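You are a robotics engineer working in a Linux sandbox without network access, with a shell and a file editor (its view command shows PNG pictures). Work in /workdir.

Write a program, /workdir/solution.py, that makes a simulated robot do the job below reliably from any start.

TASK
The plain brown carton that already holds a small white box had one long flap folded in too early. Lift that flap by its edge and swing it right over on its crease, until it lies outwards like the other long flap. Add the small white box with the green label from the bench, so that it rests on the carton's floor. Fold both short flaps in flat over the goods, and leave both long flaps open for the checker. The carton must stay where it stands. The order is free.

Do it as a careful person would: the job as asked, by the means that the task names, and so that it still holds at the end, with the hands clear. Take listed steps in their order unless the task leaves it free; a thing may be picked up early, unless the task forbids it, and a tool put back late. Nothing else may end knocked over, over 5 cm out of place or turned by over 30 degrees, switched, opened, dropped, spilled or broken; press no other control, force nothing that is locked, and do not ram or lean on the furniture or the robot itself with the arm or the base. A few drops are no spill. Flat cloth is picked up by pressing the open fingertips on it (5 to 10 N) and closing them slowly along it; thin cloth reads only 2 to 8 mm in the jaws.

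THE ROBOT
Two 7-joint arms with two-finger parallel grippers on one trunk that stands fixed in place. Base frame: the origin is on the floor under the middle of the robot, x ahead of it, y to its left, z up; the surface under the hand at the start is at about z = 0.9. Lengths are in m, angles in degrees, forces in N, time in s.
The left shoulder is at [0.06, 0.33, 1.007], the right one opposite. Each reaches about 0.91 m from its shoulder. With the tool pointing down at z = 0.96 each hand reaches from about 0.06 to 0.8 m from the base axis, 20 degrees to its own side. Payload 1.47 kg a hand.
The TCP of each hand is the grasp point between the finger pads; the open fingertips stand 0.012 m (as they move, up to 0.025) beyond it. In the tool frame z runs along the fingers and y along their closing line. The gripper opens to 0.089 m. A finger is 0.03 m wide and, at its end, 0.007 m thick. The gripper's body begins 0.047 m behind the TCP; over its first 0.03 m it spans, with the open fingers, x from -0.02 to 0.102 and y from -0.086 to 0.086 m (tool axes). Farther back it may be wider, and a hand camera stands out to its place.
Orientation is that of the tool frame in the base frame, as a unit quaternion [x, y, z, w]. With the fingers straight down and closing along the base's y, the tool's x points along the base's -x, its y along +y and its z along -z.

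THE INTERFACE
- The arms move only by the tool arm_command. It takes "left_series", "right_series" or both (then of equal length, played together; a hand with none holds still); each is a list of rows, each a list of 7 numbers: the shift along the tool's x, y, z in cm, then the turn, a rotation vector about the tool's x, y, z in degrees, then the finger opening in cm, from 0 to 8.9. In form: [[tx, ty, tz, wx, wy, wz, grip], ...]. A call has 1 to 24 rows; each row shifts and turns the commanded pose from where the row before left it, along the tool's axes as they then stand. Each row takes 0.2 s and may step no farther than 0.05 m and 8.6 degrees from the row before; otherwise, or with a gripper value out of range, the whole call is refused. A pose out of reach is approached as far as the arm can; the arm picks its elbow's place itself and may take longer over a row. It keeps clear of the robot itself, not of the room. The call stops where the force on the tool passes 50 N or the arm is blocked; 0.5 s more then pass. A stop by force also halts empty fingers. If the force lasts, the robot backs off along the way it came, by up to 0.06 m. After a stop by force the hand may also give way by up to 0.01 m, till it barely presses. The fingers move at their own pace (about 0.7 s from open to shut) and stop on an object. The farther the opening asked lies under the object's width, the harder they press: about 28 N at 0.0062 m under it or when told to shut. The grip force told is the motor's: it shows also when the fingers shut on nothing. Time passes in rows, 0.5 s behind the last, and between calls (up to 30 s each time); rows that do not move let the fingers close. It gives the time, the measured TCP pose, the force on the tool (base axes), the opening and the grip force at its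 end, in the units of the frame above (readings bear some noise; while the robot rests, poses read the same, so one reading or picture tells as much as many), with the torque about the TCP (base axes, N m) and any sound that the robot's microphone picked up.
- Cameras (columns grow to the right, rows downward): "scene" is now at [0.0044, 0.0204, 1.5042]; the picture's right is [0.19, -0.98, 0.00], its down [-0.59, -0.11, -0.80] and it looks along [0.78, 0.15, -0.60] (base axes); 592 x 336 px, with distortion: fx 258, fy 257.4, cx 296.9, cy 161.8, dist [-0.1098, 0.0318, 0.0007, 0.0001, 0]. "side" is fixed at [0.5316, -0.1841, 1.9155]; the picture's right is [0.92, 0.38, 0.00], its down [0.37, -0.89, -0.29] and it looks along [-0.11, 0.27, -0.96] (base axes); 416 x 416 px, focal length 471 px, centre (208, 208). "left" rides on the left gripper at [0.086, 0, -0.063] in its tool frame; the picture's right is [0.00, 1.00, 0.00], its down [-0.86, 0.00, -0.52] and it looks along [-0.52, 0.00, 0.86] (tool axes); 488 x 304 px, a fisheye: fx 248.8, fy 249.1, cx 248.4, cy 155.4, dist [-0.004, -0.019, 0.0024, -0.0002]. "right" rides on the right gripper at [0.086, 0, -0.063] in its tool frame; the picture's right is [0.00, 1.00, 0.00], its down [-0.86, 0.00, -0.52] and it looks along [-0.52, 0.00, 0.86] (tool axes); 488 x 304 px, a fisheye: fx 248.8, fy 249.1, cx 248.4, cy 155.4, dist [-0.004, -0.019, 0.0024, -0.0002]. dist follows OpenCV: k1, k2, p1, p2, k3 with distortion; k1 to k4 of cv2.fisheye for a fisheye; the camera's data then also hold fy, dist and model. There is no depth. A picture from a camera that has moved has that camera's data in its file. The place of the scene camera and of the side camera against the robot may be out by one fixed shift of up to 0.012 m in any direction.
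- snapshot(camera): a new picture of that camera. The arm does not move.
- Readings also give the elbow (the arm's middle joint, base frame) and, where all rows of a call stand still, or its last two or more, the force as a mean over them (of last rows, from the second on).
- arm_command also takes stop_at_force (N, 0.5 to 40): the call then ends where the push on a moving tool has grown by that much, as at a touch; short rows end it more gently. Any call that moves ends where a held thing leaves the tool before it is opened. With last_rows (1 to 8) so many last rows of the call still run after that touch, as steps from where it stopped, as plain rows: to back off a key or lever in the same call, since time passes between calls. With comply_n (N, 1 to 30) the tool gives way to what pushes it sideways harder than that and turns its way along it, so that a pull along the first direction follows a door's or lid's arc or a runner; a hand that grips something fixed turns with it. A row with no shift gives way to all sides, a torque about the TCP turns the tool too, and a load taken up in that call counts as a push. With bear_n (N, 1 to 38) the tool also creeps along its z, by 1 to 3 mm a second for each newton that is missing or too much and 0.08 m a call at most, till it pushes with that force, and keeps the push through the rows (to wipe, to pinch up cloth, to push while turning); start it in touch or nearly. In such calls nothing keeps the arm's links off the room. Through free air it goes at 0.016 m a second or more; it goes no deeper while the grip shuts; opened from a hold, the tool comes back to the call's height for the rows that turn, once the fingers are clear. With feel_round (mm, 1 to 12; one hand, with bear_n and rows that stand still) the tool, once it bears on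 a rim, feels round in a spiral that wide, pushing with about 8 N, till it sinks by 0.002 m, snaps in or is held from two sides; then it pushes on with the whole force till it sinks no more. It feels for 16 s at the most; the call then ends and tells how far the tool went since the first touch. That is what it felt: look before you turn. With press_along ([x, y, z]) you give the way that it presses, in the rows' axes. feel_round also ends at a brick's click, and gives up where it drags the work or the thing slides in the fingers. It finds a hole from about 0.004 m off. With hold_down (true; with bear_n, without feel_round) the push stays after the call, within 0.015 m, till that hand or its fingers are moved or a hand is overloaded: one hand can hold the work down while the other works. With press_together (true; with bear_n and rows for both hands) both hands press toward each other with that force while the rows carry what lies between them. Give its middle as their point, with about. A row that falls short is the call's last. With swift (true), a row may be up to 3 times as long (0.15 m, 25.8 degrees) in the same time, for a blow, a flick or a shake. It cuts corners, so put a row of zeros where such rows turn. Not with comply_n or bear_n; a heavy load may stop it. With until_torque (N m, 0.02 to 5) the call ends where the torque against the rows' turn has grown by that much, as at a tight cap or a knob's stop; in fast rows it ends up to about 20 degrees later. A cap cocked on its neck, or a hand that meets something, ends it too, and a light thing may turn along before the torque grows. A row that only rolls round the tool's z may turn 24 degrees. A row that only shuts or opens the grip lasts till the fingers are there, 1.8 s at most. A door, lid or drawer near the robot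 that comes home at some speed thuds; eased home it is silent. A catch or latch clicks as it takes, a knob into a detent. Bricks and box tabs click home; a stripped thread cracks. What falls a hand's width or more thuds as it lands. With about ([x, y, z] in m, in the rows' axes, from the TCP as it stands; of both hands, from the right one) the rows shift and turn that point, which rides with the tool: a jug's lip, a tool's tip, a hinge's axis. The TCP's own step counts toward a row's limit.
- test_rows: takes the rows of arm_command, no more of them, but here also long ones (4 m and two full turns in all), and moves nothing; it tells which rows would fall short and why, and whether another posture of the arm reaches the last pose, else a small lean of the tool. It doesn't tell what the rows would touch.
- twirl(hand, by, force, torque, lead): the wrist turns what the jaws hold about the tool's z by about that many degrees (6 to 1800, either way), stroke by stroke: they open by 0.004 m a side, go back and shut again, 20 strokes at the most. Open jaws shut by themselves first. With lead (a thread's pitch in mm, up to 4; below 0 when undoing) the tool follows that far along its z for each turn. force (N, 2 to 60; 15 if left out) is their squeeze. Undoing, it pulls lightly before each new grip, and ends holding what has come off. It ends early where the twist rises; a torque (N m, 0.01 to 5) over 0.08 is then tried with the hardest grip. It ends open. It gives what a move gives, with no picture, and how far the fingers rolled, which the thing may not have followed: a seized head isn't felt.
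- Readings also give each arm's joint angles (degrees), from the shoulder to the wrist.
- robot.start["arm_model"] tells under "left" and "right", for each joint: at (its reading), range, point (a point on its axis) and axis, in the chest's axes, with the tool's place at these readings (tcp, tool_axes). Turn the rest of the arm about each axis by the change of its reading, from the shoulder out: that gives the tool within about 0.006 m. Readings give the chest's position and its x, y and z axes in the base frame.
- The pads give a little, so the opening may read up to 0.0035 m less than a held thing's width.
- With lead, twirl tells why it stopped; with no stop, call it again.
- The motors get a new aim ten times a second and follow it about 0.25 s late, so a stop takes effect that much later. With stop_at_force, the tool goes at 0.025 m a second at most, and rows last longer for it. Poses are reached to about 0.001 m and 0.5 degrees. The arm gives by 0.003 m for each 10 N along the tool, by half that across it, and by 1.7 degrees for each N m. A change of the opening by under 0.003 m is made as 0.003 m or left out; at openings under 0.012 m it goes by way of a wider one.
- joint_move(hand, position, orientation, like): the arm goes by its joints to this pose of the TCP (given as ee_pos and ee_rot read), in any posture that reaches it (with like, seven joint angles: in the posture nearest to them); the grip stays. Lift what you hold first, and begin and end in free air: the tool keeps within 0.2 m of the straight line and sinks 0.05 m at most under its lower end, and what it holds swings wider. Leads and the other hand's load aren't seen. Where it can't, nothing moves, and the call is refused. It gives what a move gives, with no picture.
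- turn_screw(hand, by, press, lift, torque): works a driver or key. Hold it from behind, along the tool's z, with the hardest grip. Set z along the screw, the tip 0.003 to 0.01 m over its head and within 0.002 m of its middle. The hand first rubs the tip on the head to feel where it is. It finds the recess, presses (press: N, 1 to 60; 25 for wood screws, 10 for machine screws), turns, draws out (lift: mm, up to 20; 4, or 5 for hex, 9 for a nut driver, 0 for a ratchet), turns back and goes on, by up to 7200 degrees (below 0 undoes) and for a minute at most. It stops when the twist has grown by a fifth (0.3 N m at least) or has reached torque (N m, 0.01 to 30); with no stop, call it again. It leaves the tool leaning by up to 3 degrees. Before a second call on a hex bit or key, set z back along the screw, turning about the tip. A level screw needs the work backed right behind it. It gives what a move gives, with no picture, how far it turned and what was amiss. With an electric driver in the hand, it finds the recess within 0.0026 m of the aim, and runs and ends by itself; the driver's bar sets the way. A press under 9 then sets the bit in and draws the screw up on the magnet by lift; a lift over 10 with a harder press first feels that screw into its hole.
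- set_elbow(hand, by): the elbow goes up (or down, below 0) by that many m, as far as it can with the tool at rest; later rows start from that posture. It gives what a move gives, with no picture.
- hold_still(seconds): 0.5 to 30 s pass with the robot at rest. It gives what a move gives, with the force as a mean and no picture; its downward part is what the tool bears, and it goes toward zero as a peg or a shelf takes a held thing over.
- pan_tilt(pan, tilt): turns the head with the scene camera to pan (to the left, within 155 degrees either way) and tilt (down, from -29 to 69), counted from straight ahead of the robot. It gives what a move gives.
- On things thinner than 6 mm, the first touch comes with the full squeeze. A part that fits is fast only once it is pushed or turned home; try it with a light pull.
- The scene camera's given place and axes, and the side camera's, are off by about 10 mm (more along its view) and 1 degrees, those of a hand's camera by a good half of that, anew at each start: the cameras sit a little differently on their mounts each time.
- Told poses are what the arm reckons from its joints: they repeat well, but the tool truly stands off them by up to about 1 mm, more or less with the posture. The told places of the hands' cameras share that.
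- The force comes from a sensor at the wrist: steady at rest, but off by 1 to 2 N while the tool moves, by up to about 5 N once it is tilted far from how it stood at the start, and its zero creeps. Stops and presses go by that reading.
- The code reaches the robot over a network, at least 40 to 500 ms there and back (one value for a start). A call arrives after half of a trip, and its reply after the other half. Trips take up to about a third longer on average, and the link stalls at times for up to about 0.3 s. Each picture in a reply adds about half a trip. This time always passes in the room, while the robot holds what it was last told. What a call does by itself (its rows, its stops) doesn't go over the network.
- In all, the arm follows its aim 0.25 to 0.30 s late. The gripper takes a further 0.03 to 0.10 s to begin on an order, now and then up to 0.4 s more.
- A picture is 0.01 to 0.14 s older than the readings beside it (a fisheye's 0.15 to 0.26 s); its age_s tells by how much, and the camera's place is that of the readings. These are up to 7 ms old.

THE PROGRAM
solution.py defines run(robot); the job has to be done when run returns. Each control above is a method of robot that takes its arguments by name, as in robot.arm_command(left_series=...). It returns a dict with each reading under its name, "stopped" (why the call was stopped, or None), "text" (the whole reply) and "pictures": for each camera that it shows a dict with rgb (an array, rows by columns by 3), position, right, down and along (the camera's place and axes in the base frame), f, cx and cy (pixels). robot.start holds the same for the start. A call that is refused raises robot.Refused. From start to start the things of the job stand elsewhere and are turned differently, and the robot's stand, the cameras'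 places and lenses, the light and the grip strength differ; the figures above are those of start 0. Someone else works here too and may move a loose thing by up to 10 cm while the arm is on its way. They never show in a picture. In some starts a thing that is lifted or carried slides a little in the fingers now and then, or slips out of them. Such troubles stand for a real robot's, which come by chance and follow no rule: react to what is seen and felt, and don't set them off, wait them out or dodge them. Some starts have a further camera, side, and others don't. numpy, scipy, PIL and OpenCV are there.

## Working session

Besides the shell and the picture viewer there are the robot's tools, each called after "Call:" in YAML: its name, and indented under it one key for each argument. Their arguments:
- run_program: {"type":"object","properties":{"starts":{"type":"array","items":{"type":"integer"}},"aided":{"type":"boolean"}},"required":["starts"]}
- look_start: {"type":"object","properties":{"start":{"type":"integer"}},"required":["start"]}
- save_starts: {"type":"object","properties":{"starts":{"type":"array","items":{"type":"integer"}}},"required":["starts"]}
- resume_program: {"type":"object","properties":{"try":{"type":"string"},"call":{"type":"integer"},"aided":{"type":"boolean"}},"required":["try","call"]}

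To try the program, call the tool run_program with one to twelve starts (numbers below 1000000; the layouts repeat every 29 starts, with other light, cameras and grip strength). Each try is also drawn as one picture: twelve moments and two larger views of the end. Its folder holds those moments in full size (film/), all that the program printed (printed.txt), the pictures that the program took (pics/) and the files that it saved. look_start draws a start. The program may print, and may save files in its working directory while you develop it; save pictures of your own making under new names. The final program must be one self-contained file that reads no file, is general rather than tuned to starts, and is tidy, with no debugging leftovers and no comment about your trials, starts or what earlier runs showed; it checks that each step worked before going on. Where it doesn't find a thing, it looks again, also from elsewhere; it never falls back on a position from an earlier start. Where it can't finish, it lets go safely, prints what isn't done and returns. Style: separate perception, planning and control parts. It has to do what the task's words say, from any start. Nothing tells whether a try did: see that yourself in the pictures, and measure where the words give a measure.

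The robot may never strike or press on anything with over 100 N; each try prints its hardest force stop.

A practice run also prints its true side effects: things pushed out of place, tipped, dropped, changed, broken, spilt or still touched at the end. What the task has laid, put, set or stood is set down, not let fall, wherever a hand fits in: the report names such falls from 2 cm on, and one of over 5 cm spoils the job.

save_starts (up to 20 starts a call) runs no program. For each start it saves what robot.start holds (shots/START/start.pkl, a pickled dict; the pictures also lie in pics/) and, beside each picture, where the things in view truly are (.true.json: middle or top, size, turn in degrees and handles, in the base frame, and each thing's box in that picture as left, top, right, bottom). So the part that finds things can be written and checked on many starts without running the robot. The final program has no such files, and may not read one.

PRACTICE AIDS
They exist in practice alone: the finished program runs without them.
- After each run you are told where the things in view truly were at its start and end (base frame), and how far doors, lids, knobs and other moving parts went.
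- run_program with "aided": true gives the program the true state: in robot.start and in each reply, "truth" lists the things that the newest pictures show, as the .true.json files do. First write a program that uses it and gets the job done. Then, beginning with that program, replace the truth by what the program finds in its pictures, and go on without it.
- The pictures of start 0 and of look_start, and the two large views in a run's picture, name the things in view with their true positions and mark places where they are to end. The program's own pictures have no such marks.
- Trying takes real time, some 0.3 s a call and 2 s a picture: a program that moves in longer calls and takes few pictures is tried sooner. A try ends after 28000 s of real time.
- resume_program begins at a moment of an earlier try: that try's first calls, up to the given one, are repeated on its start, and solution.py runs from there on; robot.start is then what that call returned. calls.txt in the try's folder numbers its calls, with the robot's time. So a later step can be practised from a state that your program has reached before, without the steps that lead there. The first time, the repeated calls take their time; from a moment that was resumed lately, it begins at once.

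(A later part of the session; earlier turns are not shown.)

Call:
run_program:
  starts: [0,4,5,9,10,22]
  aided: true

```text
start 0: the program ran to its end; ended at 232 s after 111 calls; force stops 0; side effects: none; picture: runs/008_start0/film.png
truly, at the start (base frame, m): order box long back flap middle [0.576, -0.08, 1.023], turned to 21.6 degrees (shut 0.0, open 190.0); box of cable clips middle [0.317, 0.426, 0.925], turned 129.0 degrees; order box inside top [0.53, -0.08, 0.904], turned -90.0 degrees; order box short left flap middle [0.53, 0.061, 1.036], turned to 125.0 degrees (shut 0.0, open 190.0); order box short right flap middle [0.53, -0.221, 1.036], turned to 125.0 degrees (shut 0.0, open 190.0); order box long front flap middle [0.407, -0.08, 1.007], turned to 180.5 degrees (shut 0.0, open 190.0); box of wood screws middle [0.53, -0.14, 0.934], turned -90.0 degrees; order box middle [0.53, -0.08, 0.953], turned -90.0 degrees; tape gun middle [0.638, -0.386, 0.933], turned -112.0 degrees
truly, at the end (base frame, m): order box long back flap middle [0.653, -0.081, 1.005], turned to 183.5 degrees (shut 0.0, open 190.0); box of cable clips middle [0.531, -0.028, 0.929], turned 121.0 degrees; order box inside top [0.53, -0.081, 0.904], turned -90.0 degrees; order box short left flap middle [0.53, -0.003, 1.003], turned to 0.1 degrees (shut 0.0, open 190.0); order box short right flap middle [0.53, -0.159, 1.004], turned to 1.6 degrees (shut 0.0, open 190.0); order box long front flap middle [0.407, -0.081, 1.005], turned to 184.3 degrees (shut 0.0, open 190.0); staple gun lever middle [0.548, 0.456, 1.032], turned to -0.0 degrees (shut 0.0, open 22.0); box of wood screws middle [0.53, -0.141, 0.934], turned -90.0 degrees; staple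 gun magazine slider middle [0.529, 0.334, 0.916], slid to 0.0 (shut 0.0, open 0.09); staple gun middle [0.545, 0.436, 0.961], turned -99.0 degrees; order box middle [0.53, -0.081, 0.953], turned -90.0 degrees; tape gun middle [0.638, -0.386, 0.933], turned -112.0 degrees; stretch film dispenser middle [0.669, 0.263, 0.936], turned -52.0 degrees; tape gun tape roll middle [0.498, -0.538, 0.928], turned to 0.1 degrees (shut 0.0, open 360.0)
truly, parts that move: order box long back flap turns from 0 (shut) to 190 (open) degrees: 21.6 at the start, 21.6 to 183.5 on the way, 183.5 at the end; order box short left flap turns from 0 (shut) to 190 (open) degrees: 125 at the start, 0.1 to 125.1 on the way, 0.1 at the end; order box short right flap turns from 0 (shut) to 190 (open) degrees: 125 at the start, 1.6 to 125.1 on the way, 1.6 at the end; order box long front flap turns from 0 (shut) to 190 (open) degrees: 180.5 at the start, 180.5 to 184.3 on the way, 184.3 at the end; staple gun lever turns from 0 (shut) to 22 (open) degrees: -0 at the start, -0 to -0 on the way, -0 at the end; staple gun magazine slider slides from 0 (shut) to 90 (open) mm: 0 at the start, 0 to 0 on the way, 0 at the end; tape gun tape roll turns from 0 (shut) to 360 (open) degrees: 0.1 at the start, 0.1 to 0.1 on the way, 0.1 at the end; tape gun pressure roller turns from 0 (shut) to 360 (open) degrees: -0 at the start, -0 to -0 on the way, -0 at the end
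Done.

start 4: the program ran to its end; ended at 247 s after 106 calls; force stops 0; side effects: none; picture: runs/008_start4/film.png
truly, at the start (base frame, m): order box long back flap middle [0.576, -0.18, 1.023], turned to 21.6 degrees (shut 0.0, open 190.0); box of cable clips middle [0.411, 0.278, 0.925], turned -47.0 degrees; order box inside top [0.53, -0.18, 0.904], turned -90.0 degrees; order box short left flap middle [0.53, -0.039, 1.036], turned to 125.0 degrees (shut 0.0, open 190.0); order box short right flap middle [0.53, -0.321, 1.036], turned to 125.0 degrees (shut 0.0, open 190.0); order box long front flap middle [0.407, -0.18, 1.007], turned to 180.5 degrees (shut 0.0, open 190.0); order box middle [0.53, -0.18, 0.953], turned -90.0 degrees; stretch film dispenser middle [0.669, 0.163, 0.936], turned -52.0 degrees; staple gun magazine slider middle [0.529, 0.234, 0.916], slid to 0.0 (shut 0.0, open 0.09); staple gun lever middle [0.548, 0.356, 1.032], turned to -0.0 degrees (shut 0.0, open 22.0); box of wood screws middle [0.53, -0.24, 0.934], turned -90.0 degrees; staple gun middle [0.545, 0.336, 0.961], turned -99.0 degrees; stretch film dispenser film roll middle [0.729, 0.21, 0.936], turned to -0.0 degrees (shut 0.0, open 360.0)
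truly, at the end (base frame, m): order box long back flap middle [0.653, -0.181, 1.005], turned to 184.4 degrees (shut 0.0, open 190.0); box of cable clips middle [0.53, -0.128, 0.929], turned -52.0 degrees; order box inside top [0.53, -0.18, 0.904], turned -90.0 degrees; order box short left flap middle [0.53, -0.103, 1.003], turned to 0.3 degrees (shut 0.0, open 190.0); order box short right flap middle [0.53, -0.258, 1.005], turned to 2.2 degrees (shut 0.0, open 190.0); order box long front flap middle [0.407, -0.18, 1.004], turned to 185.8 degrees (shut 0.0, open 190.0); staple gun lever middle [0.548, 0.356, 1.032], turned to -0.0 degrees (shut 0.0, open 22.0); staple gun middle [0.545, 0.336, 0.961], turned -99.0 degrees; box of wood screws middle [0.53, -0.241, 0.934], turned -90.0 degrees; order box middle [0.53, -0.18, 0.953], turned -90.0 degrees; staple gun magazine slider middle [0.529, 0.234, 0.916], slid to 0.0 (shut 0.0, open 0.09); cable reel first socket flap middle [0.604, 0.603, 1.096], turned to 0.0 degrees (shut 0.0, open 95.0); stretch film dispenser middle [0.669, 0.163, 0.936], turned -52.0 degrees
truly, parts that move: order box long back flap turns from 0 (shut) to 190 (open) degrees: 21.6 at the start, 21.6 to 184.4 on the way, 184.4 at the end; order box short left flap turns from 0 (shut) to 190 (open) degrees: 125 at the start, 0.3 to 125.1 on the way, 0.3 at the end; order box short right flap turns from 0 (shut) to 190 (open) degrees: 125 at the start, 2.2 to 125.1 on the way, 2.2 at the end; order box long front flap turns from 0 (shut) to 190 (open) degrees: 180.5 at the start, 180.5 to 185.8 on the way, 185.8 at the end; staple gun magazine slider slides from 0 (shut) to 90 (open) mm: 0 at the start, 0 to 0 on the way, 0 at the end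; staple gun lever turns from 0 (shut) to 22 (open) degrees: -0 at the start, -0 to -0 on the way, -0 at the end; stretch film dispenser film roll turns from 0 (shut) to 360 (open) degrees: -0 at the start, -0 to -0 on the way, -0 at the end; cable reel first socket flap turns from 0 (shut) to 95 (open) degrees: 0 at the start, 0 to 0 on the way, 0 at the end
Done.

start 5: the program ran to its end; ended at 230 s after 109 calls; force stops 0; side effects: none; picture: runs/008_start5/film.png
truly, at the start (base frame, m): order box long back flap middle [0.576, -0.08, 1.023], turned to 21.6 degrees (shut 0.0, open 190.0); box of cable clips middle [0.334, 0.061, 0.925], turned -119.0 degrees; order box inside top [0.53, -0.08, 0.904], turned -90.0 degrees; order box short left flap middle [0.53, 0.061, 1.036], turned to 125.0 degrees (shut 0.0, open 190.0); order box short right flap middle [0.53, -0.221, 1.036], turned to 125.0 degrees (shut 0.0, open 190.0); order box long front flap middle [0.407, -0.08, 1.007], turned to 180.5 degrees (shut 0.0, open 190.0); box of wood screws middle [0.53, -0.14, 0.934], turned -90.0 degrees; order box middle [0.53, -0.08, 0.953], turned -90.0 degrees
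truly, at the end (base frame, m): order box long back flap middle [0.654, -0.081, 1.007], turned to 180.5 degrees (shut 0.0, open 190.0); box of cable clips middle [0.537, -0.02, 0.929], turned 30.0 degrees; order box short left flap middle [0.531, -0.003, 1.004], turned to 1.4 degrees (shut 0.0, open 190.0); order box short right flap middle [0.53, -0.158, 1.004], turned to 2.0 degrees (shut 0.0, open 190.0); order box long front flap middle [0.407, -0.08, 1.007], turned to 181.0 degrees (shut 0.0, open 190.0); staple gun lever middle [0.548, 0.456, 1.032], turned to -0.0 degrees (shut 0.0, open 22.0); staple gun magazine slider middle [0.529, 0.334, 0.916], slid to 0.0 (shut 0.0, open 0.09); box of wood screws middle [0.53, -0.14, 0.934], turned -90.0 degrees; staple gun middle [0.545, 0.436, 0.961], turned -99.0 degrees; order box middle [0.53, -0.081, 0.953], turned -90.0 degrees; stretch film dispenser middle [0.669, 0.263, 0.936], turned -52.0 degrees; tape gun middle [0.638, -0.386, 0.933], turned -112.0 degrees; tape gun tape roll middle [0.498, -0.538, 0.928], turned to 0.1 degrees (shut 0.0, open 360.0)
truly, parts that move: order box long back flap turns from 0 (shut) to 190 (open) degrees: 21.6 at the start, 21.6 to 180.5 on the way, 180.5 at the end; order box short left flap turns from 0 (shut) to 190 (open) degrees: 125 at the start, 1.4 to 125.1 on the way, 1.4 at the end; order box short right flap turns from 0 (shut) to 190 (open) degrees: 125 at the start, 2 to 125.2 on the way, 2 at the end; order box long front flap turns from 0 (shut) to 190 (open) degrees: 180.5 at the start, 180.5 to 181 on the way, 181 at the end; staple gun lever turns from 0 (shut) to 22 (open) degrees: -0 at the start, -0 to -0 on the way, -0 at the end; staple gun magazine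 slider slides from 0 (shut) to 90 (open) mm: 0 at the start, 0 to 0 on the way, 0 at the end; tape gun tape roll turns from 0 (shut) to 360 (open) degrees: 0.1 at the start, 0.1 to 0.1 on the way, 0.1 at the end; tape gun pressure roller turns from 0 (shut) to 360 (open) degrees: -0 at the start, -0 to -0 on the way, -0 at the end
Done.

start 9: the program ran to its end; ended at 362 s after 163 calls; force stops 0; side effects: none; picture: runs/008_start9/film.png
truly, at the start (base frame, m): order box long back flap middle [0.576, -0.08, 1.023], turned to 21.6 degrees (shut 0.0, open 190.0); box of cable clips middle [0.458, 0.12, 0.925], turned -177.0 degrees; order box inside top [0.53, -0.08, 0.904], turned -90.0 degrees; order box short left flap middle [0.53, 0.061, 1.036], turned to 125.0 degrees (shut 0.0, open 190.0); order box short right flap middle [0.53, -0.221, 1.036], turned to 125.0 degrees (shut 0.0, open 190.0); order box long front flap middle [0.407, -0.08, 1.007], turned to 180.5 degrees (shut 0.0, open 190.0); order box middle [0.53, -0.08, 0.953], turned -90.0 degrees; box of wood screws middle [0.53, -0.14, 0.934], turned -90.0 degrees; staple gun magazine slider middle [0.529, 0.334, 0.916], slid to 0.0 (shut 0.0, open 0.09); stretch film dispenser middle [0.669, 0.263, 0.936], turned -52.0 degrees; staple gun lever middle [0.548, 0.456, 1.032], turned to -0.0 degrees (shut 0.0, open 22.0)
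truly, at the end (base frame, m): order box long back flap middle [0.653, -0.081, 1.006], turned to 182.2 degrees (shut 0.0, open 190.0); box of cable clips middle [0.529, -0.028, 0.929], turned 60.0 degrees; order box short left flap middle [0.53, -0.004, 1.003], turned to 0.2 degrees (shut 0.0, open 190.0); order box short right flap middle [0.53, -0.159, 1.004], turned to 1.6 degrees (shut 0.0, open 190.0); order box long front flap middle [0.407, -0.081, 1.006], turned to 182.5 degrees (shut 0.0, open 190.0); staple gun lever middle [0.548, 0.456, 1.032], turned to -0.0 degrees (shut 0.0, open 22.0); staple gun magazine slider middle [0.529, 0.334, 0.916], slid to 0.0 (shut 0.0, open 0.09); box of wood screws middle [0.53, -0.141, 0.934], turned -90.0 degrees; staple gun middle [0.545, 0.436, 0.961], turned -99.0 degrees; order box middle [0.53, -0.081, 0.953], turned -90.0 degrees; stretch film dispenser middle [0.669, 0.263, 0.936], turned -52.0 degrees; tape gun middle [0.638, -0.386, 0.933], turned -112.0 degrees; tape gun tape roll middle [0.498, -0.538, 0.928], turned to 0.1 degrees (shut 0.0, open 360.0)
truly, parts that move: order box long back flap turns from 0 (shut) to 190 (open) degrees: 21.6 at the start, 21.6 to 182.2 on the way, 182.2 at the end; order box short left flap turns from 0 (shut) to 190 (open) degrees: 125 at the start, 0.2 to 125.1 on the way, 0.2 at the end; order box short right flap turns from 0 (shut) to 190 (open) degrees: 125 at the start, 1.6 to 125.1 on the way, 1.6 at the end; order box long front flap turns from 0 (shut) to 190 (open) degrees: 180.5 at the start, 180.5 to 182.5 on the way, 182.5 at the end; staple gun magazine slider slides from 0 (shut) to 90 (open) mm: 0 at the start, 0 to 0 on the way, 0 at the end; staple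 gun lever turns from 0 (shut) to 22 (open) degrees: -0 at the start, -0 to -0 on the way, -0 at the end; tape gun tape roll turns from 0 (shut) to 360 (open) degrees: 0.1 at the start, 0.1 to 0.1 on the way, 0.1 at the end; tape gun pressure roller turns from 0 (shut) to 360 (open) degrees: -0 at the start, -0 to -0 on the way, -0 at the end
Trying again: the box isn't held.
Done.

start 10: the program ran to its end; ended at 478 s after 208 calls; force stops 0; side effects: none; picture: runs/008_start10/film.png
truly, at the start (base frame, m): order box long back flap middle [0.576, -0.08, 1.023], turned to 21.6 degrees (shut 0.0, open 190.0); box of cable clips middle [0.47, 0.481, 0.925], turned 91.0 degrees; order box inside top [0.53, -0.08, 0.904], turned -90.0 degrees; order box short left flap middle [0.53, 0.061, 1.036], turned to 125.0 degrees (shut 0.0, open 190.0); order box short right flap middle [0.53, -0.221, 1.036], turned to 125.0 degrees (shut 0.0, open 190.0); order box long front flap middle [0.407, -0.08, 1.007], turned to 180.5 degrees (shut 0.0, open 190.0); box of wood screws middle [0.53, -0.14, 0.934], turned -90.0 degrees; order box middle [0.53, -0.08, 0.953], turned -90.0 degrees
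truly, at the end (base frame, m): order box long back flap middle [0.653, -0.08, 1.007], turned to 180.8 degrees (shut 0.0, open 190.0); box of cable clips middle [0.47, 0.481, 0.925], turned 91.0 degrees; order box inside top [0.53, -0.08, 0.904], turned -90.0 degrees; order box short left flap middle [0.53, 0.061, 1.036], turned to 125.1 degrees (shut 0.0, open 190.0); order box short right flap middle [0.53, -0.221, 1.036], turned to 125.1 degrees (shut 0.0, open 190.0); order box long front flap middle [0.407, -0.08, 1.007], turned to 180.6 degrees (shut 0.0, open 190.0); staple gun lever middle [0.548, 0.456, 1.032], turned to -0.0 degrees (shut 0.0, open 22.0); box of wood screws middle [0.53, -0.14, 0.934], turned -90.0 degrees; staple gun magazine slider middle [0.529, 0.334, 0.916], slid to 0.0 (shut 0.0, open 0.09); staple gun middle [0.545, 0.436, 0.961], turned -99.0 degrees; order box middle [0.53, -0.08, 0.953], turned -90.0 degrees; tape gun middle [0.638, -0.386, 0.933], turned -112.0 degrees; stretch film dispenser middle [0.669, 0.263, 0.936], turned -52.0 degrees; tape gun tape roll middle [0.498, -0.538, 0.928], turned to 0.1 degrees (shut 0.0, open 360.0)
truly, parts that move: order box long back flap turns from 0 (shut) to 190 (open) degrees: 21.6 at the start, 21.6 to 180.8 on the way, 180.8 at the end; order box short left flap turns from 0 (shut) to 190 (open) degrees: 125 at the start, 125 to 125.1 on the way, 125.1 at the end; order box short right flap turns from 0 (shut) to 190 (open) degrees: 125 at the start, 125 to 125.1 on the way, 125.1 at the end; order box long front flap turns from 0 (shut) to 190 (open) degrees: 180.5 at the start, 180.5 to 180.6 on the way, 180.6 at the end; staple gun lever turns from 0 (shut) to 22 (open) degrees: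 -0 at the start, -0 to -0 on the way, -0 at the end; staple gun magazine slider slides from 0 (shut) to 90 (open) mm: 0 at the start, 0 to 0 on the way, 0 at the end; tape gun tape roll turns from 0 (shut) to 360 (open) degrees: 0.1 at the start, 0.1 to 0.1 on the way, 0.1 at the end; tape gun pressure roller turns from 0 (shut) to 360 (open) degrees: -0 at the start, -0 to -0 on the way, -0 at the end
Trying again: the box was moved.
Trying again: the box was moved.
Trying again: the box was moved.
Trying again: the box was moved.
Trying again: the box was moved.
Trying again: the box was moved.
Trying again: the box was moved.
Trying again: the box was moved.
Trying again: the box was moved.
Trying again: the box was moved.
Not done: adding the box, folding in the short flaps (the box won't go in).

start 22: the program ran to its end; ended at 568 s after 257 calls; force stops 0; side effects: none; picture: runs/008_start22/film.png
truly, at the start (base frame, m): order box long back flap middle [0.676, -0.03, 1.023], turned to 21.6 degrees (shut 0.0, open 190.0); box of cable clips middle [0.499, 0.203, 0.925], turned 76.0 degrees; order box short left flap middle [0.63, 0.111, 1.036], turned to 125.0 degrees (shut 0.0, open 190.0); order box short right flap middle [0.63, -0.171, 1.036], turned to 125.0 degrees (shut 0.0, open 190.0); order box long front flap middle [0.507, -0.03, 1.007], turned to 180.5 degrees (shut 0.0, open 190.0); order box middle [0.63, -0.03, 0.953], turned -90.0 degrees; box of wood screws middle [0.63, -0.09, 0.934], turned -90.0 degrees
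truly, at the end (base frame, m): order box long back flap middle [0.753, -0.03, 1.008], turned to 179.7 degrees (shut 0.0, open 190.0); box of cable clips middle [0.498, 0.134, 0.925], turned 76.0 degrees; order box short left flap middle [0.63, 0.111, 1.036], turned to 125.1 degrees (shut 0.0, open 190.0); order box short right flap middle [0.63, -0.171, 1.036], turned to 125.1 degrees (shut 0.0, open 190.0); order box long front flap middle [0.507, -0.03, 1.007], turned to 180.6 degrees (shut 0.0, open 190.0); staple gun lever middle [0.648, 0.506, 1.032], turned to -0.0 degrees (shut 0.0, open 22.0); staple gun magazine slider middle [0.629, 0.384, 0.916], slid to 0.0 (shut 0.0, open 0.09)
truly, parts that move: order box long back flap turns from 0 (shut) to 190 (open) degrees: 21.6 at the start, 21.6 to 179.7 on the way, 179.7 at the end; order box short left flap turns from 0 (shut) to 190 (open) degrees: 125 at the start, 125 to 125.1 on the way, 125.1 at the end; order box short right flap turns from 0 (shut) to 190 (open) degrees: 125 at the start, 125 to 125.1 on the way, 125.1 at the end; order box long front flap turns from 0 (shut) to 190 (open) degrees: 180.5 at the start, 180.5 to 180.6 on the way, 180.6 at the end; staple gun lever turns from 0 (shut) to 22 (open) degrees: -0 at the start, -0 to -0 on the way, -0 at the end; staple gun magazine slider slides from 0 (shut) to 90 (open) mm: 0 at the start, 0 to 0 on the way, 0 at the end; tape gun tape roll turns from 0 (shut) to 360 (open) degrees: 0.1 at the start, 0.1 to 0.1 on the way, 0.1 at the end; tape gun pressure roller turns from 0 (shut) to 360 (open) degrees: -0 at the start, -0 to -0 on the way, -0 at the end
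Trying again: the box was moved.
Trying again: there is no way for the box as it is held.
Trying again: there is no way for the box as it is held.
Trying again: there is no way for the box as it is held.
Trying again: there is no way for the box as it is held.
Trying again: there is no way for the box as it is held.
Trying again: the box was moved.
Trying again: there is no way for the box as it is held.
Trying again: the box was moved.
Trying again: there is no way for the box as it is held.
Not done: adding the box, folding in the short flaps (the box won't go in).
```

```bash
cd /workdir && wc -l src/*.py dev/wrap.py && cat build.sh && cat src/a_geometry.py src/b_fit.py
```

```text
  211 src/a_geometry.py
  230 src/b_fit.py
  179 src/c_find.py
  311 src/d_plan.py
   76 src/e_control.py
  270 src/f_job.py
   76 dev/wrap.py
 1353 total
#!/bin/sh
cd /workdir
if [ "$1" = final ]; then cat src/*.py > solution.py; else cat src/*.py dev/wrap.py > solution.py; fi
python3 -c "import ast;ast.parse(open('/workdir/solution.py').read())"
"""Open the carton's folded-in long flap, add the small white box, fold the short flaps.

Parts: shapes (carton, boxes and hand as cuboids), perception (fitting these shapes to
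pictures), planning (grips, paths and flap strokes), control (the arms) and the job itself.
Lengths are in m and angles in degrees; places are in the base frame.
"""
from dataclasses import dataclass, replace
from functools import cached_property, lru_cache
from itertools import product

import cv2
import numpy as np
from scipy import ndimage
from scipy.spatial.transform import Rotation, Slerp

# ----------------------------------------------------------------------------- shapes

UP = np.array([0.0, 0.0, 1.0])
BENCH_Z = 0.9
CARD = 0.004                                # thickness of the card
CARTON_HALF = np.array([0.085, 0.12])       # across and along the carton, outside
RIM = 0.106
FLAP_LENGTH = 0.0808
BOX_SIZE = (0.09, 0.065, 0.05)              # the box to add
BOX_STANCES = (BOX_SIZE, (0.09, 0.05, 0.065), (0.065, 0.05, 0.09))
GOODS_SIZE = (0.1, 0.07, 0.06)              # the box that is in the carton already

# Flap name: (way inwards in the carton's axes, crease from the middle, crease height, half width)
FLAPS = {
    "front": (np.array([1.0, 0.0, 0.0]), 0.083, 0.108, 0.1185),
    "back": (np.array([-1.0, 0.0, 0.0]), 0.083, 0.108, 0.1185),
    "left": (np.array([0.0, -1.0, 0.0]), 0.118, 0.103, 0.0783),
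    "right": (np.array([0.0, 1.0, 0.0]), 0.118, 0.103, 0.0783),
}
LONG_FLAPS, SHORT_FLAPS = ("front", "back"), ("left", "right")

SHOULDERS = {"left": np.array([0.06, 0.33, 1.007]), "right": np.array([0.06, -0.33, 1.007])}
WRIST = np.array([0.0, 0.0, -0.247])        # where the last two joints' axes are nearest, in the tool frame
WIDEST = 0.089                              # the gripper's opening


def turn(axis, degrees):
    return Rotation.from_rotvec(np.radians(degrees) * np.eye(3)["xyz".index(axis)]).as_matrix()


def heading(vector):
    return np.degrees(np.arctan2(vector[1], vector[0]))


def norm(vectors):
    return np.sqrt(np.einsum("...i,...i", vectors, vectors))


@dataclass
class Pose:
    place: np.ndarray
    axes: np.ndarray

    def to_base(self, points):
        return self.place + np.asarray(points) @ self.axes.T

    def to_local(self, points):
        return (np.asarray(points) - self.place) @ self.axes

    def shifted(self, shift):
        return replace(self, place=self.place + shift)

    def backed(self, by):
        return self.shifted(-by * self.axes[:, 2])

    def turned(self, turning):
        """Turned about its own axes."""
        return replace(self, axes=self.axes @ turning)

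    def angle_to(self, other):
        return np.degrees(Rotation.from_matrix(self.axes.T @ other.axes).magnitude())

    def carry(self, local):
        """A pose or block given in this pose's frame, in the base frame."""
        return replace(local, place=self.to_base(local.place), axes=self.axes @ local.axes)

    def relative(self, other):
        """A pose or block of the base frame, in this pose's frame."""
        return replace(other, place=self.to_local(other.place), axes=self.axes.T @ other.axes)


@dataclass
class Block(Pose):
    half: np.ndarray

    @classmethod
    def between(cls, low, high):
        low, high = np.array(low, float), np.array(high, float)
        return cls((low + high) / 2, np.eye(3), np.abs(high - low) / 2)

    @classmethod
    def beam(cls, start, end, half_width, half_thickness):
        along = (end - start) / norm(end - start)
        across = np.cross(along, (1, 0, 0)) / norm(along[1:])
        return cls((start + end) / 2, np.column_stack([np.cross(across, along), across, along]),
                   np.array([half_width, half_thickness, norm(end - start) / 2]))

    def grown(self, by):
        return replace(self, half=self.half + by)

    def corners(self):
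        return self.to_base(self.half * np.array(list(product((-1, 1), repeat=3))))

    def coordinates(self, points):
        """As to_local, but in three rows, which is faster for many points."""
        return self.axes.T @ points.reshape(-1, 3).T - (self.place @ self.axes)[:, None]

    def distance(self, points):
        """Signed distance of points from the surface."""
        over = np.abs(self.coordinates(points)) - self.half[:, None]
        return (np.linalg.norm(np.maximum(over, 0), axis=0) + np.minimum(over.max(0), 0)).reshape(points.shape[:-1])

    def hides(self, eye, points):
        """Whether the lines of sight from eye pass through the block before they end at points."""
        start = self.coordinates(eye)
        pace = 1 / (self.coordinates(points) - start + 1e-12)
        middle, spread = -start * pace, self.half[:, None] * np.abs(pace)
        enter, leave = (middle - spread).max(0), (middle + spread).min(0)
        return ((enter < leave) & (enter < 1) & (leave > 0)).reshape(points.shape[:-1])

    def surface(self, spacing):
        """Points on the surface, edges and corners included."""
        ticks = [np.linspace(-1, 1, int(np.ceil(2 * h / spacing)) + 1) for h in self.half]
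        grid = np.stack(np.meshgrid(*ticks), -1).reshape(-1, 3)
        return self.to_base(grid[np.abs(grid).max(1) == 1] * self.half)


@dataclass
class Carton:
    """Its frame lies on the bench, x across the carton and away from the robot.

    A flap's angle is 0 where it lies flat inwards and 180 where it lies flat outwards.
    """
    place: np.ndarray
    yaw: float
    angles: dict

    @property
    def pose(self):
        return Pose(self.place, turn("z", self.yaw))

    def flap_frame(self, name, angle):
        """At the crease's middle: x to the flap's edge, z the way that it opens."""
        inwards, offset, height, _ = FLAPS[name]
        cos, sin = np.cos(np.radians(angle)), np.sin(np.radians(angle))
        axes = np.column_stack([cos * inwards + sin * UP, np.cross(UP, inwards), cos * UP - sin * inwards])
        return self.pose.carry(Pose(height * UP - offset * inwards, axes))

    def flap(self, name):
        width = FLAPS[name][3]
        sheet = Block.between((0, -width, -CARD / 2), (FLAP_LENGTH, width, CARD / 2))
        return self.flap_frame(name, self.angles[name]).carry(sheet)

    def walls(self):
        (x, y), pose, low = CARTON_HALF, self.pose, FLAPS["left"][2] - CARD / 2
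        walls = [Block.between((s * x, -y, 0), (s * (x - CARD), y, RIM)) for s in (-1, 1)]
        walls += [Block.between((-x, s * y, 0), (x, s * (y - CARD), low)) for s in (-1, 1)]
        return [pose.carry(wall) for wall in walls]

    def blocks(self):
        return [self.flap(name) for name in FLAPS] + self.walls()

    def contains(self, points, margin=0.0):
        return np.all(np.abs(self.pose.to_local(points)[..., :2]) < CARTON_HALF + margin, axis=-1)


def standing_box(x, y, floor, yaw, size):
    return Block(np.array([x, y, floor + size[2] / 2]), turn("z", yaw), np.array(size) / 2)


def tool_axes(yaw, lean=0.0, roll=0.0):
    """Fingers down, at yaw 0 with the camera on the robot's side; lean swings them to the camera's side."""
    return turn("z", yaw) @ np.diag([-1.0, 1.0, -1.0]) @ turn("y", lean) @ turn("x", roll)


def fingertip_reach(opening):
    """How far the fingertips stand beyond the TCP: they swing on links."""
    return np.sqrt(0.055 ** 2 - (opening / 2 - 0.009) ** 2) - 0.03


def finger_blocks(opening):
    """Both fingers with their links, in the tool frame."""
    pad, tip = opening / 2, fingertip_reach(opening)
    knuckle = [np.interp(opening, (0, 0.065, WIDEST), ends) for ends in ((0.048, 0.075, 0.0825), (-0.037, -0.056, -0.067))]
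    blocks = []
    for mirror in np.array([(1, 1, 1), (1, -1, 1)]):
        joints = mirror * np.array([(0, pad + 0.011, tip - 0.04), (0, pad + 0.03, tip - 0.061),
                                    (0, *knuckle), (0, 0.041, -0.088)])
        blocks += [Block.between(mirror * (-0.015, pad, tip), mirror * (0.015, pad + 0.007, tip - 0.014)),
                   Block.between(mirror * (-0.015, pad, tip - 0.014), mirror * (0.015, pad + 0.015, tip - 0.045))]
        blocks += [Block.beam(start, end, half_width, 0.005)
                   for start, end, half_width in zip(joints, joints[1:], (0.012, 0.007, 0.007))]
    return blocks


HAND_BODY = [Block.between((-0.022, -0.052, -0.047), (0.022, 0.052, -0.08)),
             Block.between((-0.038, -0.05, -0.08), (0.038, 0.05, -0.2)),
             Block.between((-0.056, -0.017, -0.075), (-0.03, 0.017, -0.125)),
             Block.between((0.066, -0.017, -0.05), (0.108, 0.017, -0.1)),
             Block.between((0.038, -0.008, -0.085), (0.08, 0.008, -0.125))]


@lru_cache
def hand_points(opening):
    return np.vstack([block.surface(0.01) for block in finger_blocks(opening)]
                     + [block.surface(0.018) for block in HAND_BODY])


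# ----------------------------------------------------------------------------- perception

MOUNT_SPREAD = {"scene": np.array([0.01] * 3 + [0.015] * 3),
                "left": np.array([0.004] * 3 + [0.007] * 3),
                "right": np.array([0.004] * 3 + [0.007] * 3)}
FAINT_EDGE, CLEAR_EDGE = 0.02, 0.08         # change of colour per pixel, relative to the brightness


class View:
    """One picture with its camera. mounts holds each camera's shift and turn on its mount."""

    def __init__(self, name, picture, mounts, robot_blocks):
        self.name, self.picture, self.mounts, self.robot_blocks = name, picture, mounts, robot_blocks
        self.rgb = cv2.GaussianBlur(picture["rgb"].astype(np.float32), (0, 0), 0.7)
        self.told = Pose(np.array(picture["position"], float),
                         np.column_stack([picture["right"], picture["down"], picture["along"]]))

    def camera(self, mount=None):
        mount = self.mounts[self.name] if mount is None else mount
        return self.told.carry(Pose(mount[:3], Rotation.from_rotvec(mount[3:]).as_matrix()))

    def project(self, points, mount=None):
        picture = self.picture
        x, y, z = np.moveaxis(self.camera(mount).to_local(points), -1, 0)
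        k = picture.get("dist", np.zeros(5))
        if picture.get("model") == "fisheye":
            radius = np.hypot(x, y) + 1e-9
            angle = np.arctan2(radius, z)
            sq = np.minimum(angle, 1.5) ** 2
            scale = angle * (1 + sq * (k[0] + sq * (k[1] + sq * (k[2] + sq * k[3])))) / radius
            x, y = x * scale, y * scale
        else:
            x, y = x / np.maximum(z, 1e-3), y / np.maximum(z, 1e-3)
            sq = np.minimum(x * x + y * y, 2.5)
            scale = 1 + sq * (k[0] + sq * (k[1] + sq * k[4]))
            x, y = (x * scale + 2 * k[2] * x * y + k[3] * (sq + 2 * x * x),
                    y * scale + 2 * k[3] * x * y + k[2] * (sq + 2 * y * y))
        return np.stack([picture["cx"] + picture["f"] * x,
                         picture["cy"] + picture.get("fy", picture["f"]) * y], -1)

    def project_edges(self, points, tangents):
        """The points' pixels, and the edges' directions there."""
        pixels = self.project(points)
        ways = self.project(points + 0.002 * tangents) - pixels
        return pixels, ways / (norm(ways)[..., None] + 1e-9)

    def framed(self, pixels, border=3):
        """Whether pixels lie in the picture, clear of a fisheye's dark corners."""
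        size = np.array(self.rgb.shape[1::-1])
        inside = np.all((pixels > border) & (pixels < size - 1 - border), axis=-1)
        if self.picture.get("model") == "fisheye":
            inside &= norm(pixels - size / 2) < 0.52 * size[0]
        return inside

    def sees(self, points, blocks=()):
        eye = self.camera().place
        seen = self.framed(self.project(points))
        for block in list(blocks) + self.robot_blocks:
            seen &= ~block.hides(eye, points)
        return seen

    @cached_property
    def colours(self):
        """Masks of the colours that matter, judged against the bench's wood in the same picture."""
        red, green, blue = np.moveaxis(np.log(self.rgb + 8), -1, 0)
        tone = np.stack([red - blue, red - green, green], -1)
        woody = tone[(np.abs(tone[..., 0] - 0.7) < 0.3) & (np.abs(tone[..., 1] - 0.23) < 0.16)]
        if len(woody) < 500:
            woody = np.array([[0.67, 0.24, 5.0]])
        wood = np.median(woody[woody[:, 2] >= np.percentile(woody[:, 2], 50)], axis=0)
        warmth, redness, light = np.moveaxis(tone - wood, -1, 0)
        masks = {"wood": (warmth > -0.2) & (warmth < 0.35) & (np.abs(redness - 0.02) < 0.11) & (light > -0.8),
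                 "card": (np.abs(warmth + 0.07) < 0.22) & (np.abs(redness - 0.02) < 0.1) & (light < -0.15),
                 "white": (np.abs(warmth + 0.52) < 0.26) & (np.abs(redness + 0.17) < 0.14) & (light > -1.1),
                 "green": (redness < -0.4) & (warmth - redness < -0.25) & (warmth - redness > -0.55)}
        masks["white"] |= masks["green"]
        masks["print"] = ndimage.binary_erosion(ndimage.binary_closing(masks["white"], iterations=2), iterations=3)
        return {name: mask.astype(np.float32) for name, mask in masks.items()}

    @cached_property
    def edge_field(self):
        """The blurred direction of edges, as cosine and sine of twice their angle."""
        level = norm(self.rgb)[..., None] + 40
        down, right = (part / level for part in np.gradient(self.rgb, axis=(0, 1)))
        field = np.stack([np.sum(down * down - right * right, -1), -2 * np.sum(down * right, -1)], -1)
        field /= norm(field)[..., None] + (2 * FAINT_EDGE) ** 2
        return cv2.GaussianBlur(field.astype(np.float32), (0, 0), 2.0)

    def shows(self, colour, points):
        return sample(self.colours[colour], self.project(points))

    def sweep(self, blocks, shifts, spacing):
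        """For each shift of the blocks, roughly how well their silhouettes lie on edges."""
        total, count = np.zeros(len(shifts)), np.zeros(len(shifts))
        for block in blocks:
            local, ways, signs = edge_points(block, spacing)
            rows, columns = np.nonzero(on_silhouette(block, signs, self.camera().place - shifts))
            pixels, ways = self.project_edges(block.to_base(local)[columns] + shifts[rows],
                                              (ways @ block.axes.T)[columns])
            doubled = np.stack([ways[:, 0] ** 2 - ways[:, 1] ** 2, 2 * ways[:, 0] * ways[:, 1]], -1)
            total += np.bincount(rows, np.sum(sample(self.edge_field, pixels) * doubled, -1)
                                 * self.framed(pixels), len(shifts))
            count += np.bincount(rows, minlength=len(shifts))
        return total / np.maximum(count, 1)


def sample(image, pixels):
    """Values of an image at pixels (any shape by 2), linearly interpolated."""
    flat = pixels.reshape(-1, 2).astype(np.float32)
    padded = np.pad(flat, ((0, 1024 - len(flat) % 1024), (0, 0))).reshape(-1, 1024, 2)
    values = cv2.remap(image, padded, None, cv2.INTER_LINEAR, borderMode=cv2.BORDER_REPLICATE)
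    return values.reshape(-1, *image.shape[2:])[:len(flat)].reshape(*pixels.shape[:-1], *image.shape[2:])


def edge_points(block, spacing):
    """Points on a block's edges in its own frame, the edges' directions, and the faces that meet there."""
    local, ways, signs = [], [], []
    for along, first, second in product(np.flatnonzero(block.half > CARD), (-1, 1), (-1, 1)):
        count = max(2, int(2 * block.half[along] / spacing))
        ticks = ((np.arange(count) + 0.5) / count * 2 - 1) * 0.95
        way, sign = np.zeros((count, 3)), np.zeros((count, 3))
        way[:, along], sign[:, (along + 1) % 3], sign[:, (along + 2) % 3] = 1, first, second
        local.append((sign + ticks[:, None] * way) * block.half)
        ways.append(way)
        signs.append(sign)
    return np.vstack(local), np.vstack(ways), np.vstack(signs)


def on_silhouette(block, signs, eyes):
    """An edge is on the silhouette where just one of its two faces is turned to the eye."""
    return np.sum(signs * block.to_local(eyes)[..., None, :] > block.half, axis=-1) == 1


@dataclass
class Outline:
    """Points on the edges that some blocks show in a view, each in its own block's frame."""
    view: View
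    owner: np.ndarray
    local: np.ndarray
    points: np.ndarray
    tangents: np.ndarray

    @classmethod
    def of(cls, view, blocks, screens=(), spacing=0.008, hinged=False):
        """screens may hide edges; of hinged blocks the edge at -x, the crease, is left out."""
        eye = view.camera().place
        parts = []
        for index, block in enumerate(blocks):
            local, ways, signs = edge_points(block, spacing)
            keep = on_silhouette(block, signs, eye) & ~(hinged & (signs[:, 0] < 0))
            parts.append((np.full(keep.sum(), index), local[keep], block.to_base(local[keep]),
                          ways[keep] @ block.axes.T))
        owner, local, points, tangents = (np.concatenate(part) for part in zip(*parts))
        keep = view.sees(points, [block.grown(-0.0005) for block in blocks] + list(screens))
        return cls(view, owner[keep], local[keep], points[keep], tangents[keep])

    def placed(self, blocks):
        places, axes = np.array([b.place for b in blocks]), np.array([b.axes for b in blocks])
        return places[self.owner] + np.einsum("nij,nj->ni", axes[self.owner], self.local)

    def match(self, search):
        """For each point the picture's edge within search (m): pixel, normal, miss (px), contrast."""
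        pixels, ways = self.view.project_edges(self.points, self.tangents)
        normals = np.stack([-ways[:, 1], ways[:, 0]], -1)
        span = np.maximum(2.0, search * self.view.picture["f"] / norm(self.points - self.view.camera().place))
        steps = np.arange(-np.ceil(span.max()) - 2, np.ceil(span.max()) + 3)
        line = pixels[:, None] + steps[:, None] * normals[:, None]
        profile = sum(sample(self.view.rgb, line + t * ways[:, None]) for t in (-1.5, 0, 1.5)) / 3
        contrast = norm(profile[:, 2:] - profile[:, :-2]) / 2 / (norm(profile[:, 1:-1]) + 40)
        before, peak, after, steps = contrast[:, :-2], contrast[:, 1:-1], contrast[:, 2:], steps[2:-2]
        merit = np.minimum(peak, 2 * CLEAR_EDGE) * np.exp(-(steps / span[:, None]) ** 2)
        merit *= (peak >= before) & (peak > after) & (np.abs(steps) <= span[:, None])
        merit *= 1 - 0.8 * sample(self.view.colours["print"], line[:, 2:-2])
        best = (np.arange(len(merit)), merit.argmax(1))
        bend = np.maximum(2 * peak[best] - before[best] - after[best], 1e-6)
        miss = steps[best[1]] + np.clip((after[best] - before[best]) / (2 * bend), -0.5, 0.5)
        return pixels + miss[:, None] * normals, normals, miss, peak[best] * (merit[best] > 0)

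    def support(self, slack=0.0015):
        """For each point, from 0 to 1, how well an edge in the picture bears it out."""
        if not len(self.points):
            return np.zeros(0)
        _, _, miss, contrast = self.match(2 * slack)
        allowed = np.maximum(1.2, slack * self.view.picture["f"] / norm(self.points - self.view.camera().place))
        return np.clip(contrast / FAINT_EDGE - 0.5, 0, 1) * np.exp(-(miss / allowed) ** 2 / 2)


def fit_edges(shape, start, spread, views, searches, calibrate=False):
    """Fits a shape's parameters, and with calibrate also the cameras' mounts, to the edges in views.

    shape(parameters) gives the blocks and the options of Outline.of; spread says how far each
    parameter may lie from start; searches is the falling series of distances to look for edges.
    """
    names = sorted({view.name for view in views}) if calibrate else []
    mounts, count = views[0].mounts, len(start)
    prior = np.concatenate([start] + [np.zeros(6) for _ in names])
    spread = np.concatenate([spread] + [MOUNT_SPREAD[name] for name in names])
    state = np.concatenate([start] + [mounts[name] for name in names])

    def mount_of(name, values):
        return values[count:].reshape(-1, 6)[names.index(name)] if calibrate else None

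    for search in searches:
        blocks, options = shape(state[:count])
        outlines = [o for o in (Outline.of(view, blocks, **options) for view in views) if len(o.points)]
        if not outlines:
            break
        targets, normals, _, contrast = (np.concatenate(part) for part in zip(*(o.match(search) for o in outlines)))
        scale = np.concatenate([np.maximum(0.7, 0.3 * search * o.view.picture["f"]
                                           / norm(o.points - o.view.camera().place)) for o in outlines])

        def misses(values):
            moved = shape(values[:count])[0]
            pixels = np.vstack([o.view.project(o.placed(moved), mount_of(o.view.name, values)) for o in outlines])
            return np.sum((pixels - targets) * normals, axis=1)

        miss = misses(state)
        slopes = np.column_stack([(misses(state + 0.01 * nudge) - miss) / 0.01 for nudge in np.diag(spread)])
        trust = np.clip((contrast - FAINT_EDGE / 2) / CLEAR_EDGE, 0, 1) / scale ** 2
        step = np.zeros(len(state))
        for softness in (3, 2, 1.5, 1, 1):
            weighted = slopes.T * trust / (1 + ((miss + slopes @ step) / (softness * scale)) ** 2) ** 2
            step = -np.linalg.solve(weighted @ slopes + np.eye(len(state)),
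                                    weighted @ miss + (state - prior) / spread)
        state = state + step * spread
        for name in names:
            mounts[name] = mount_of(name, state).copy()
    return state[:count]
```

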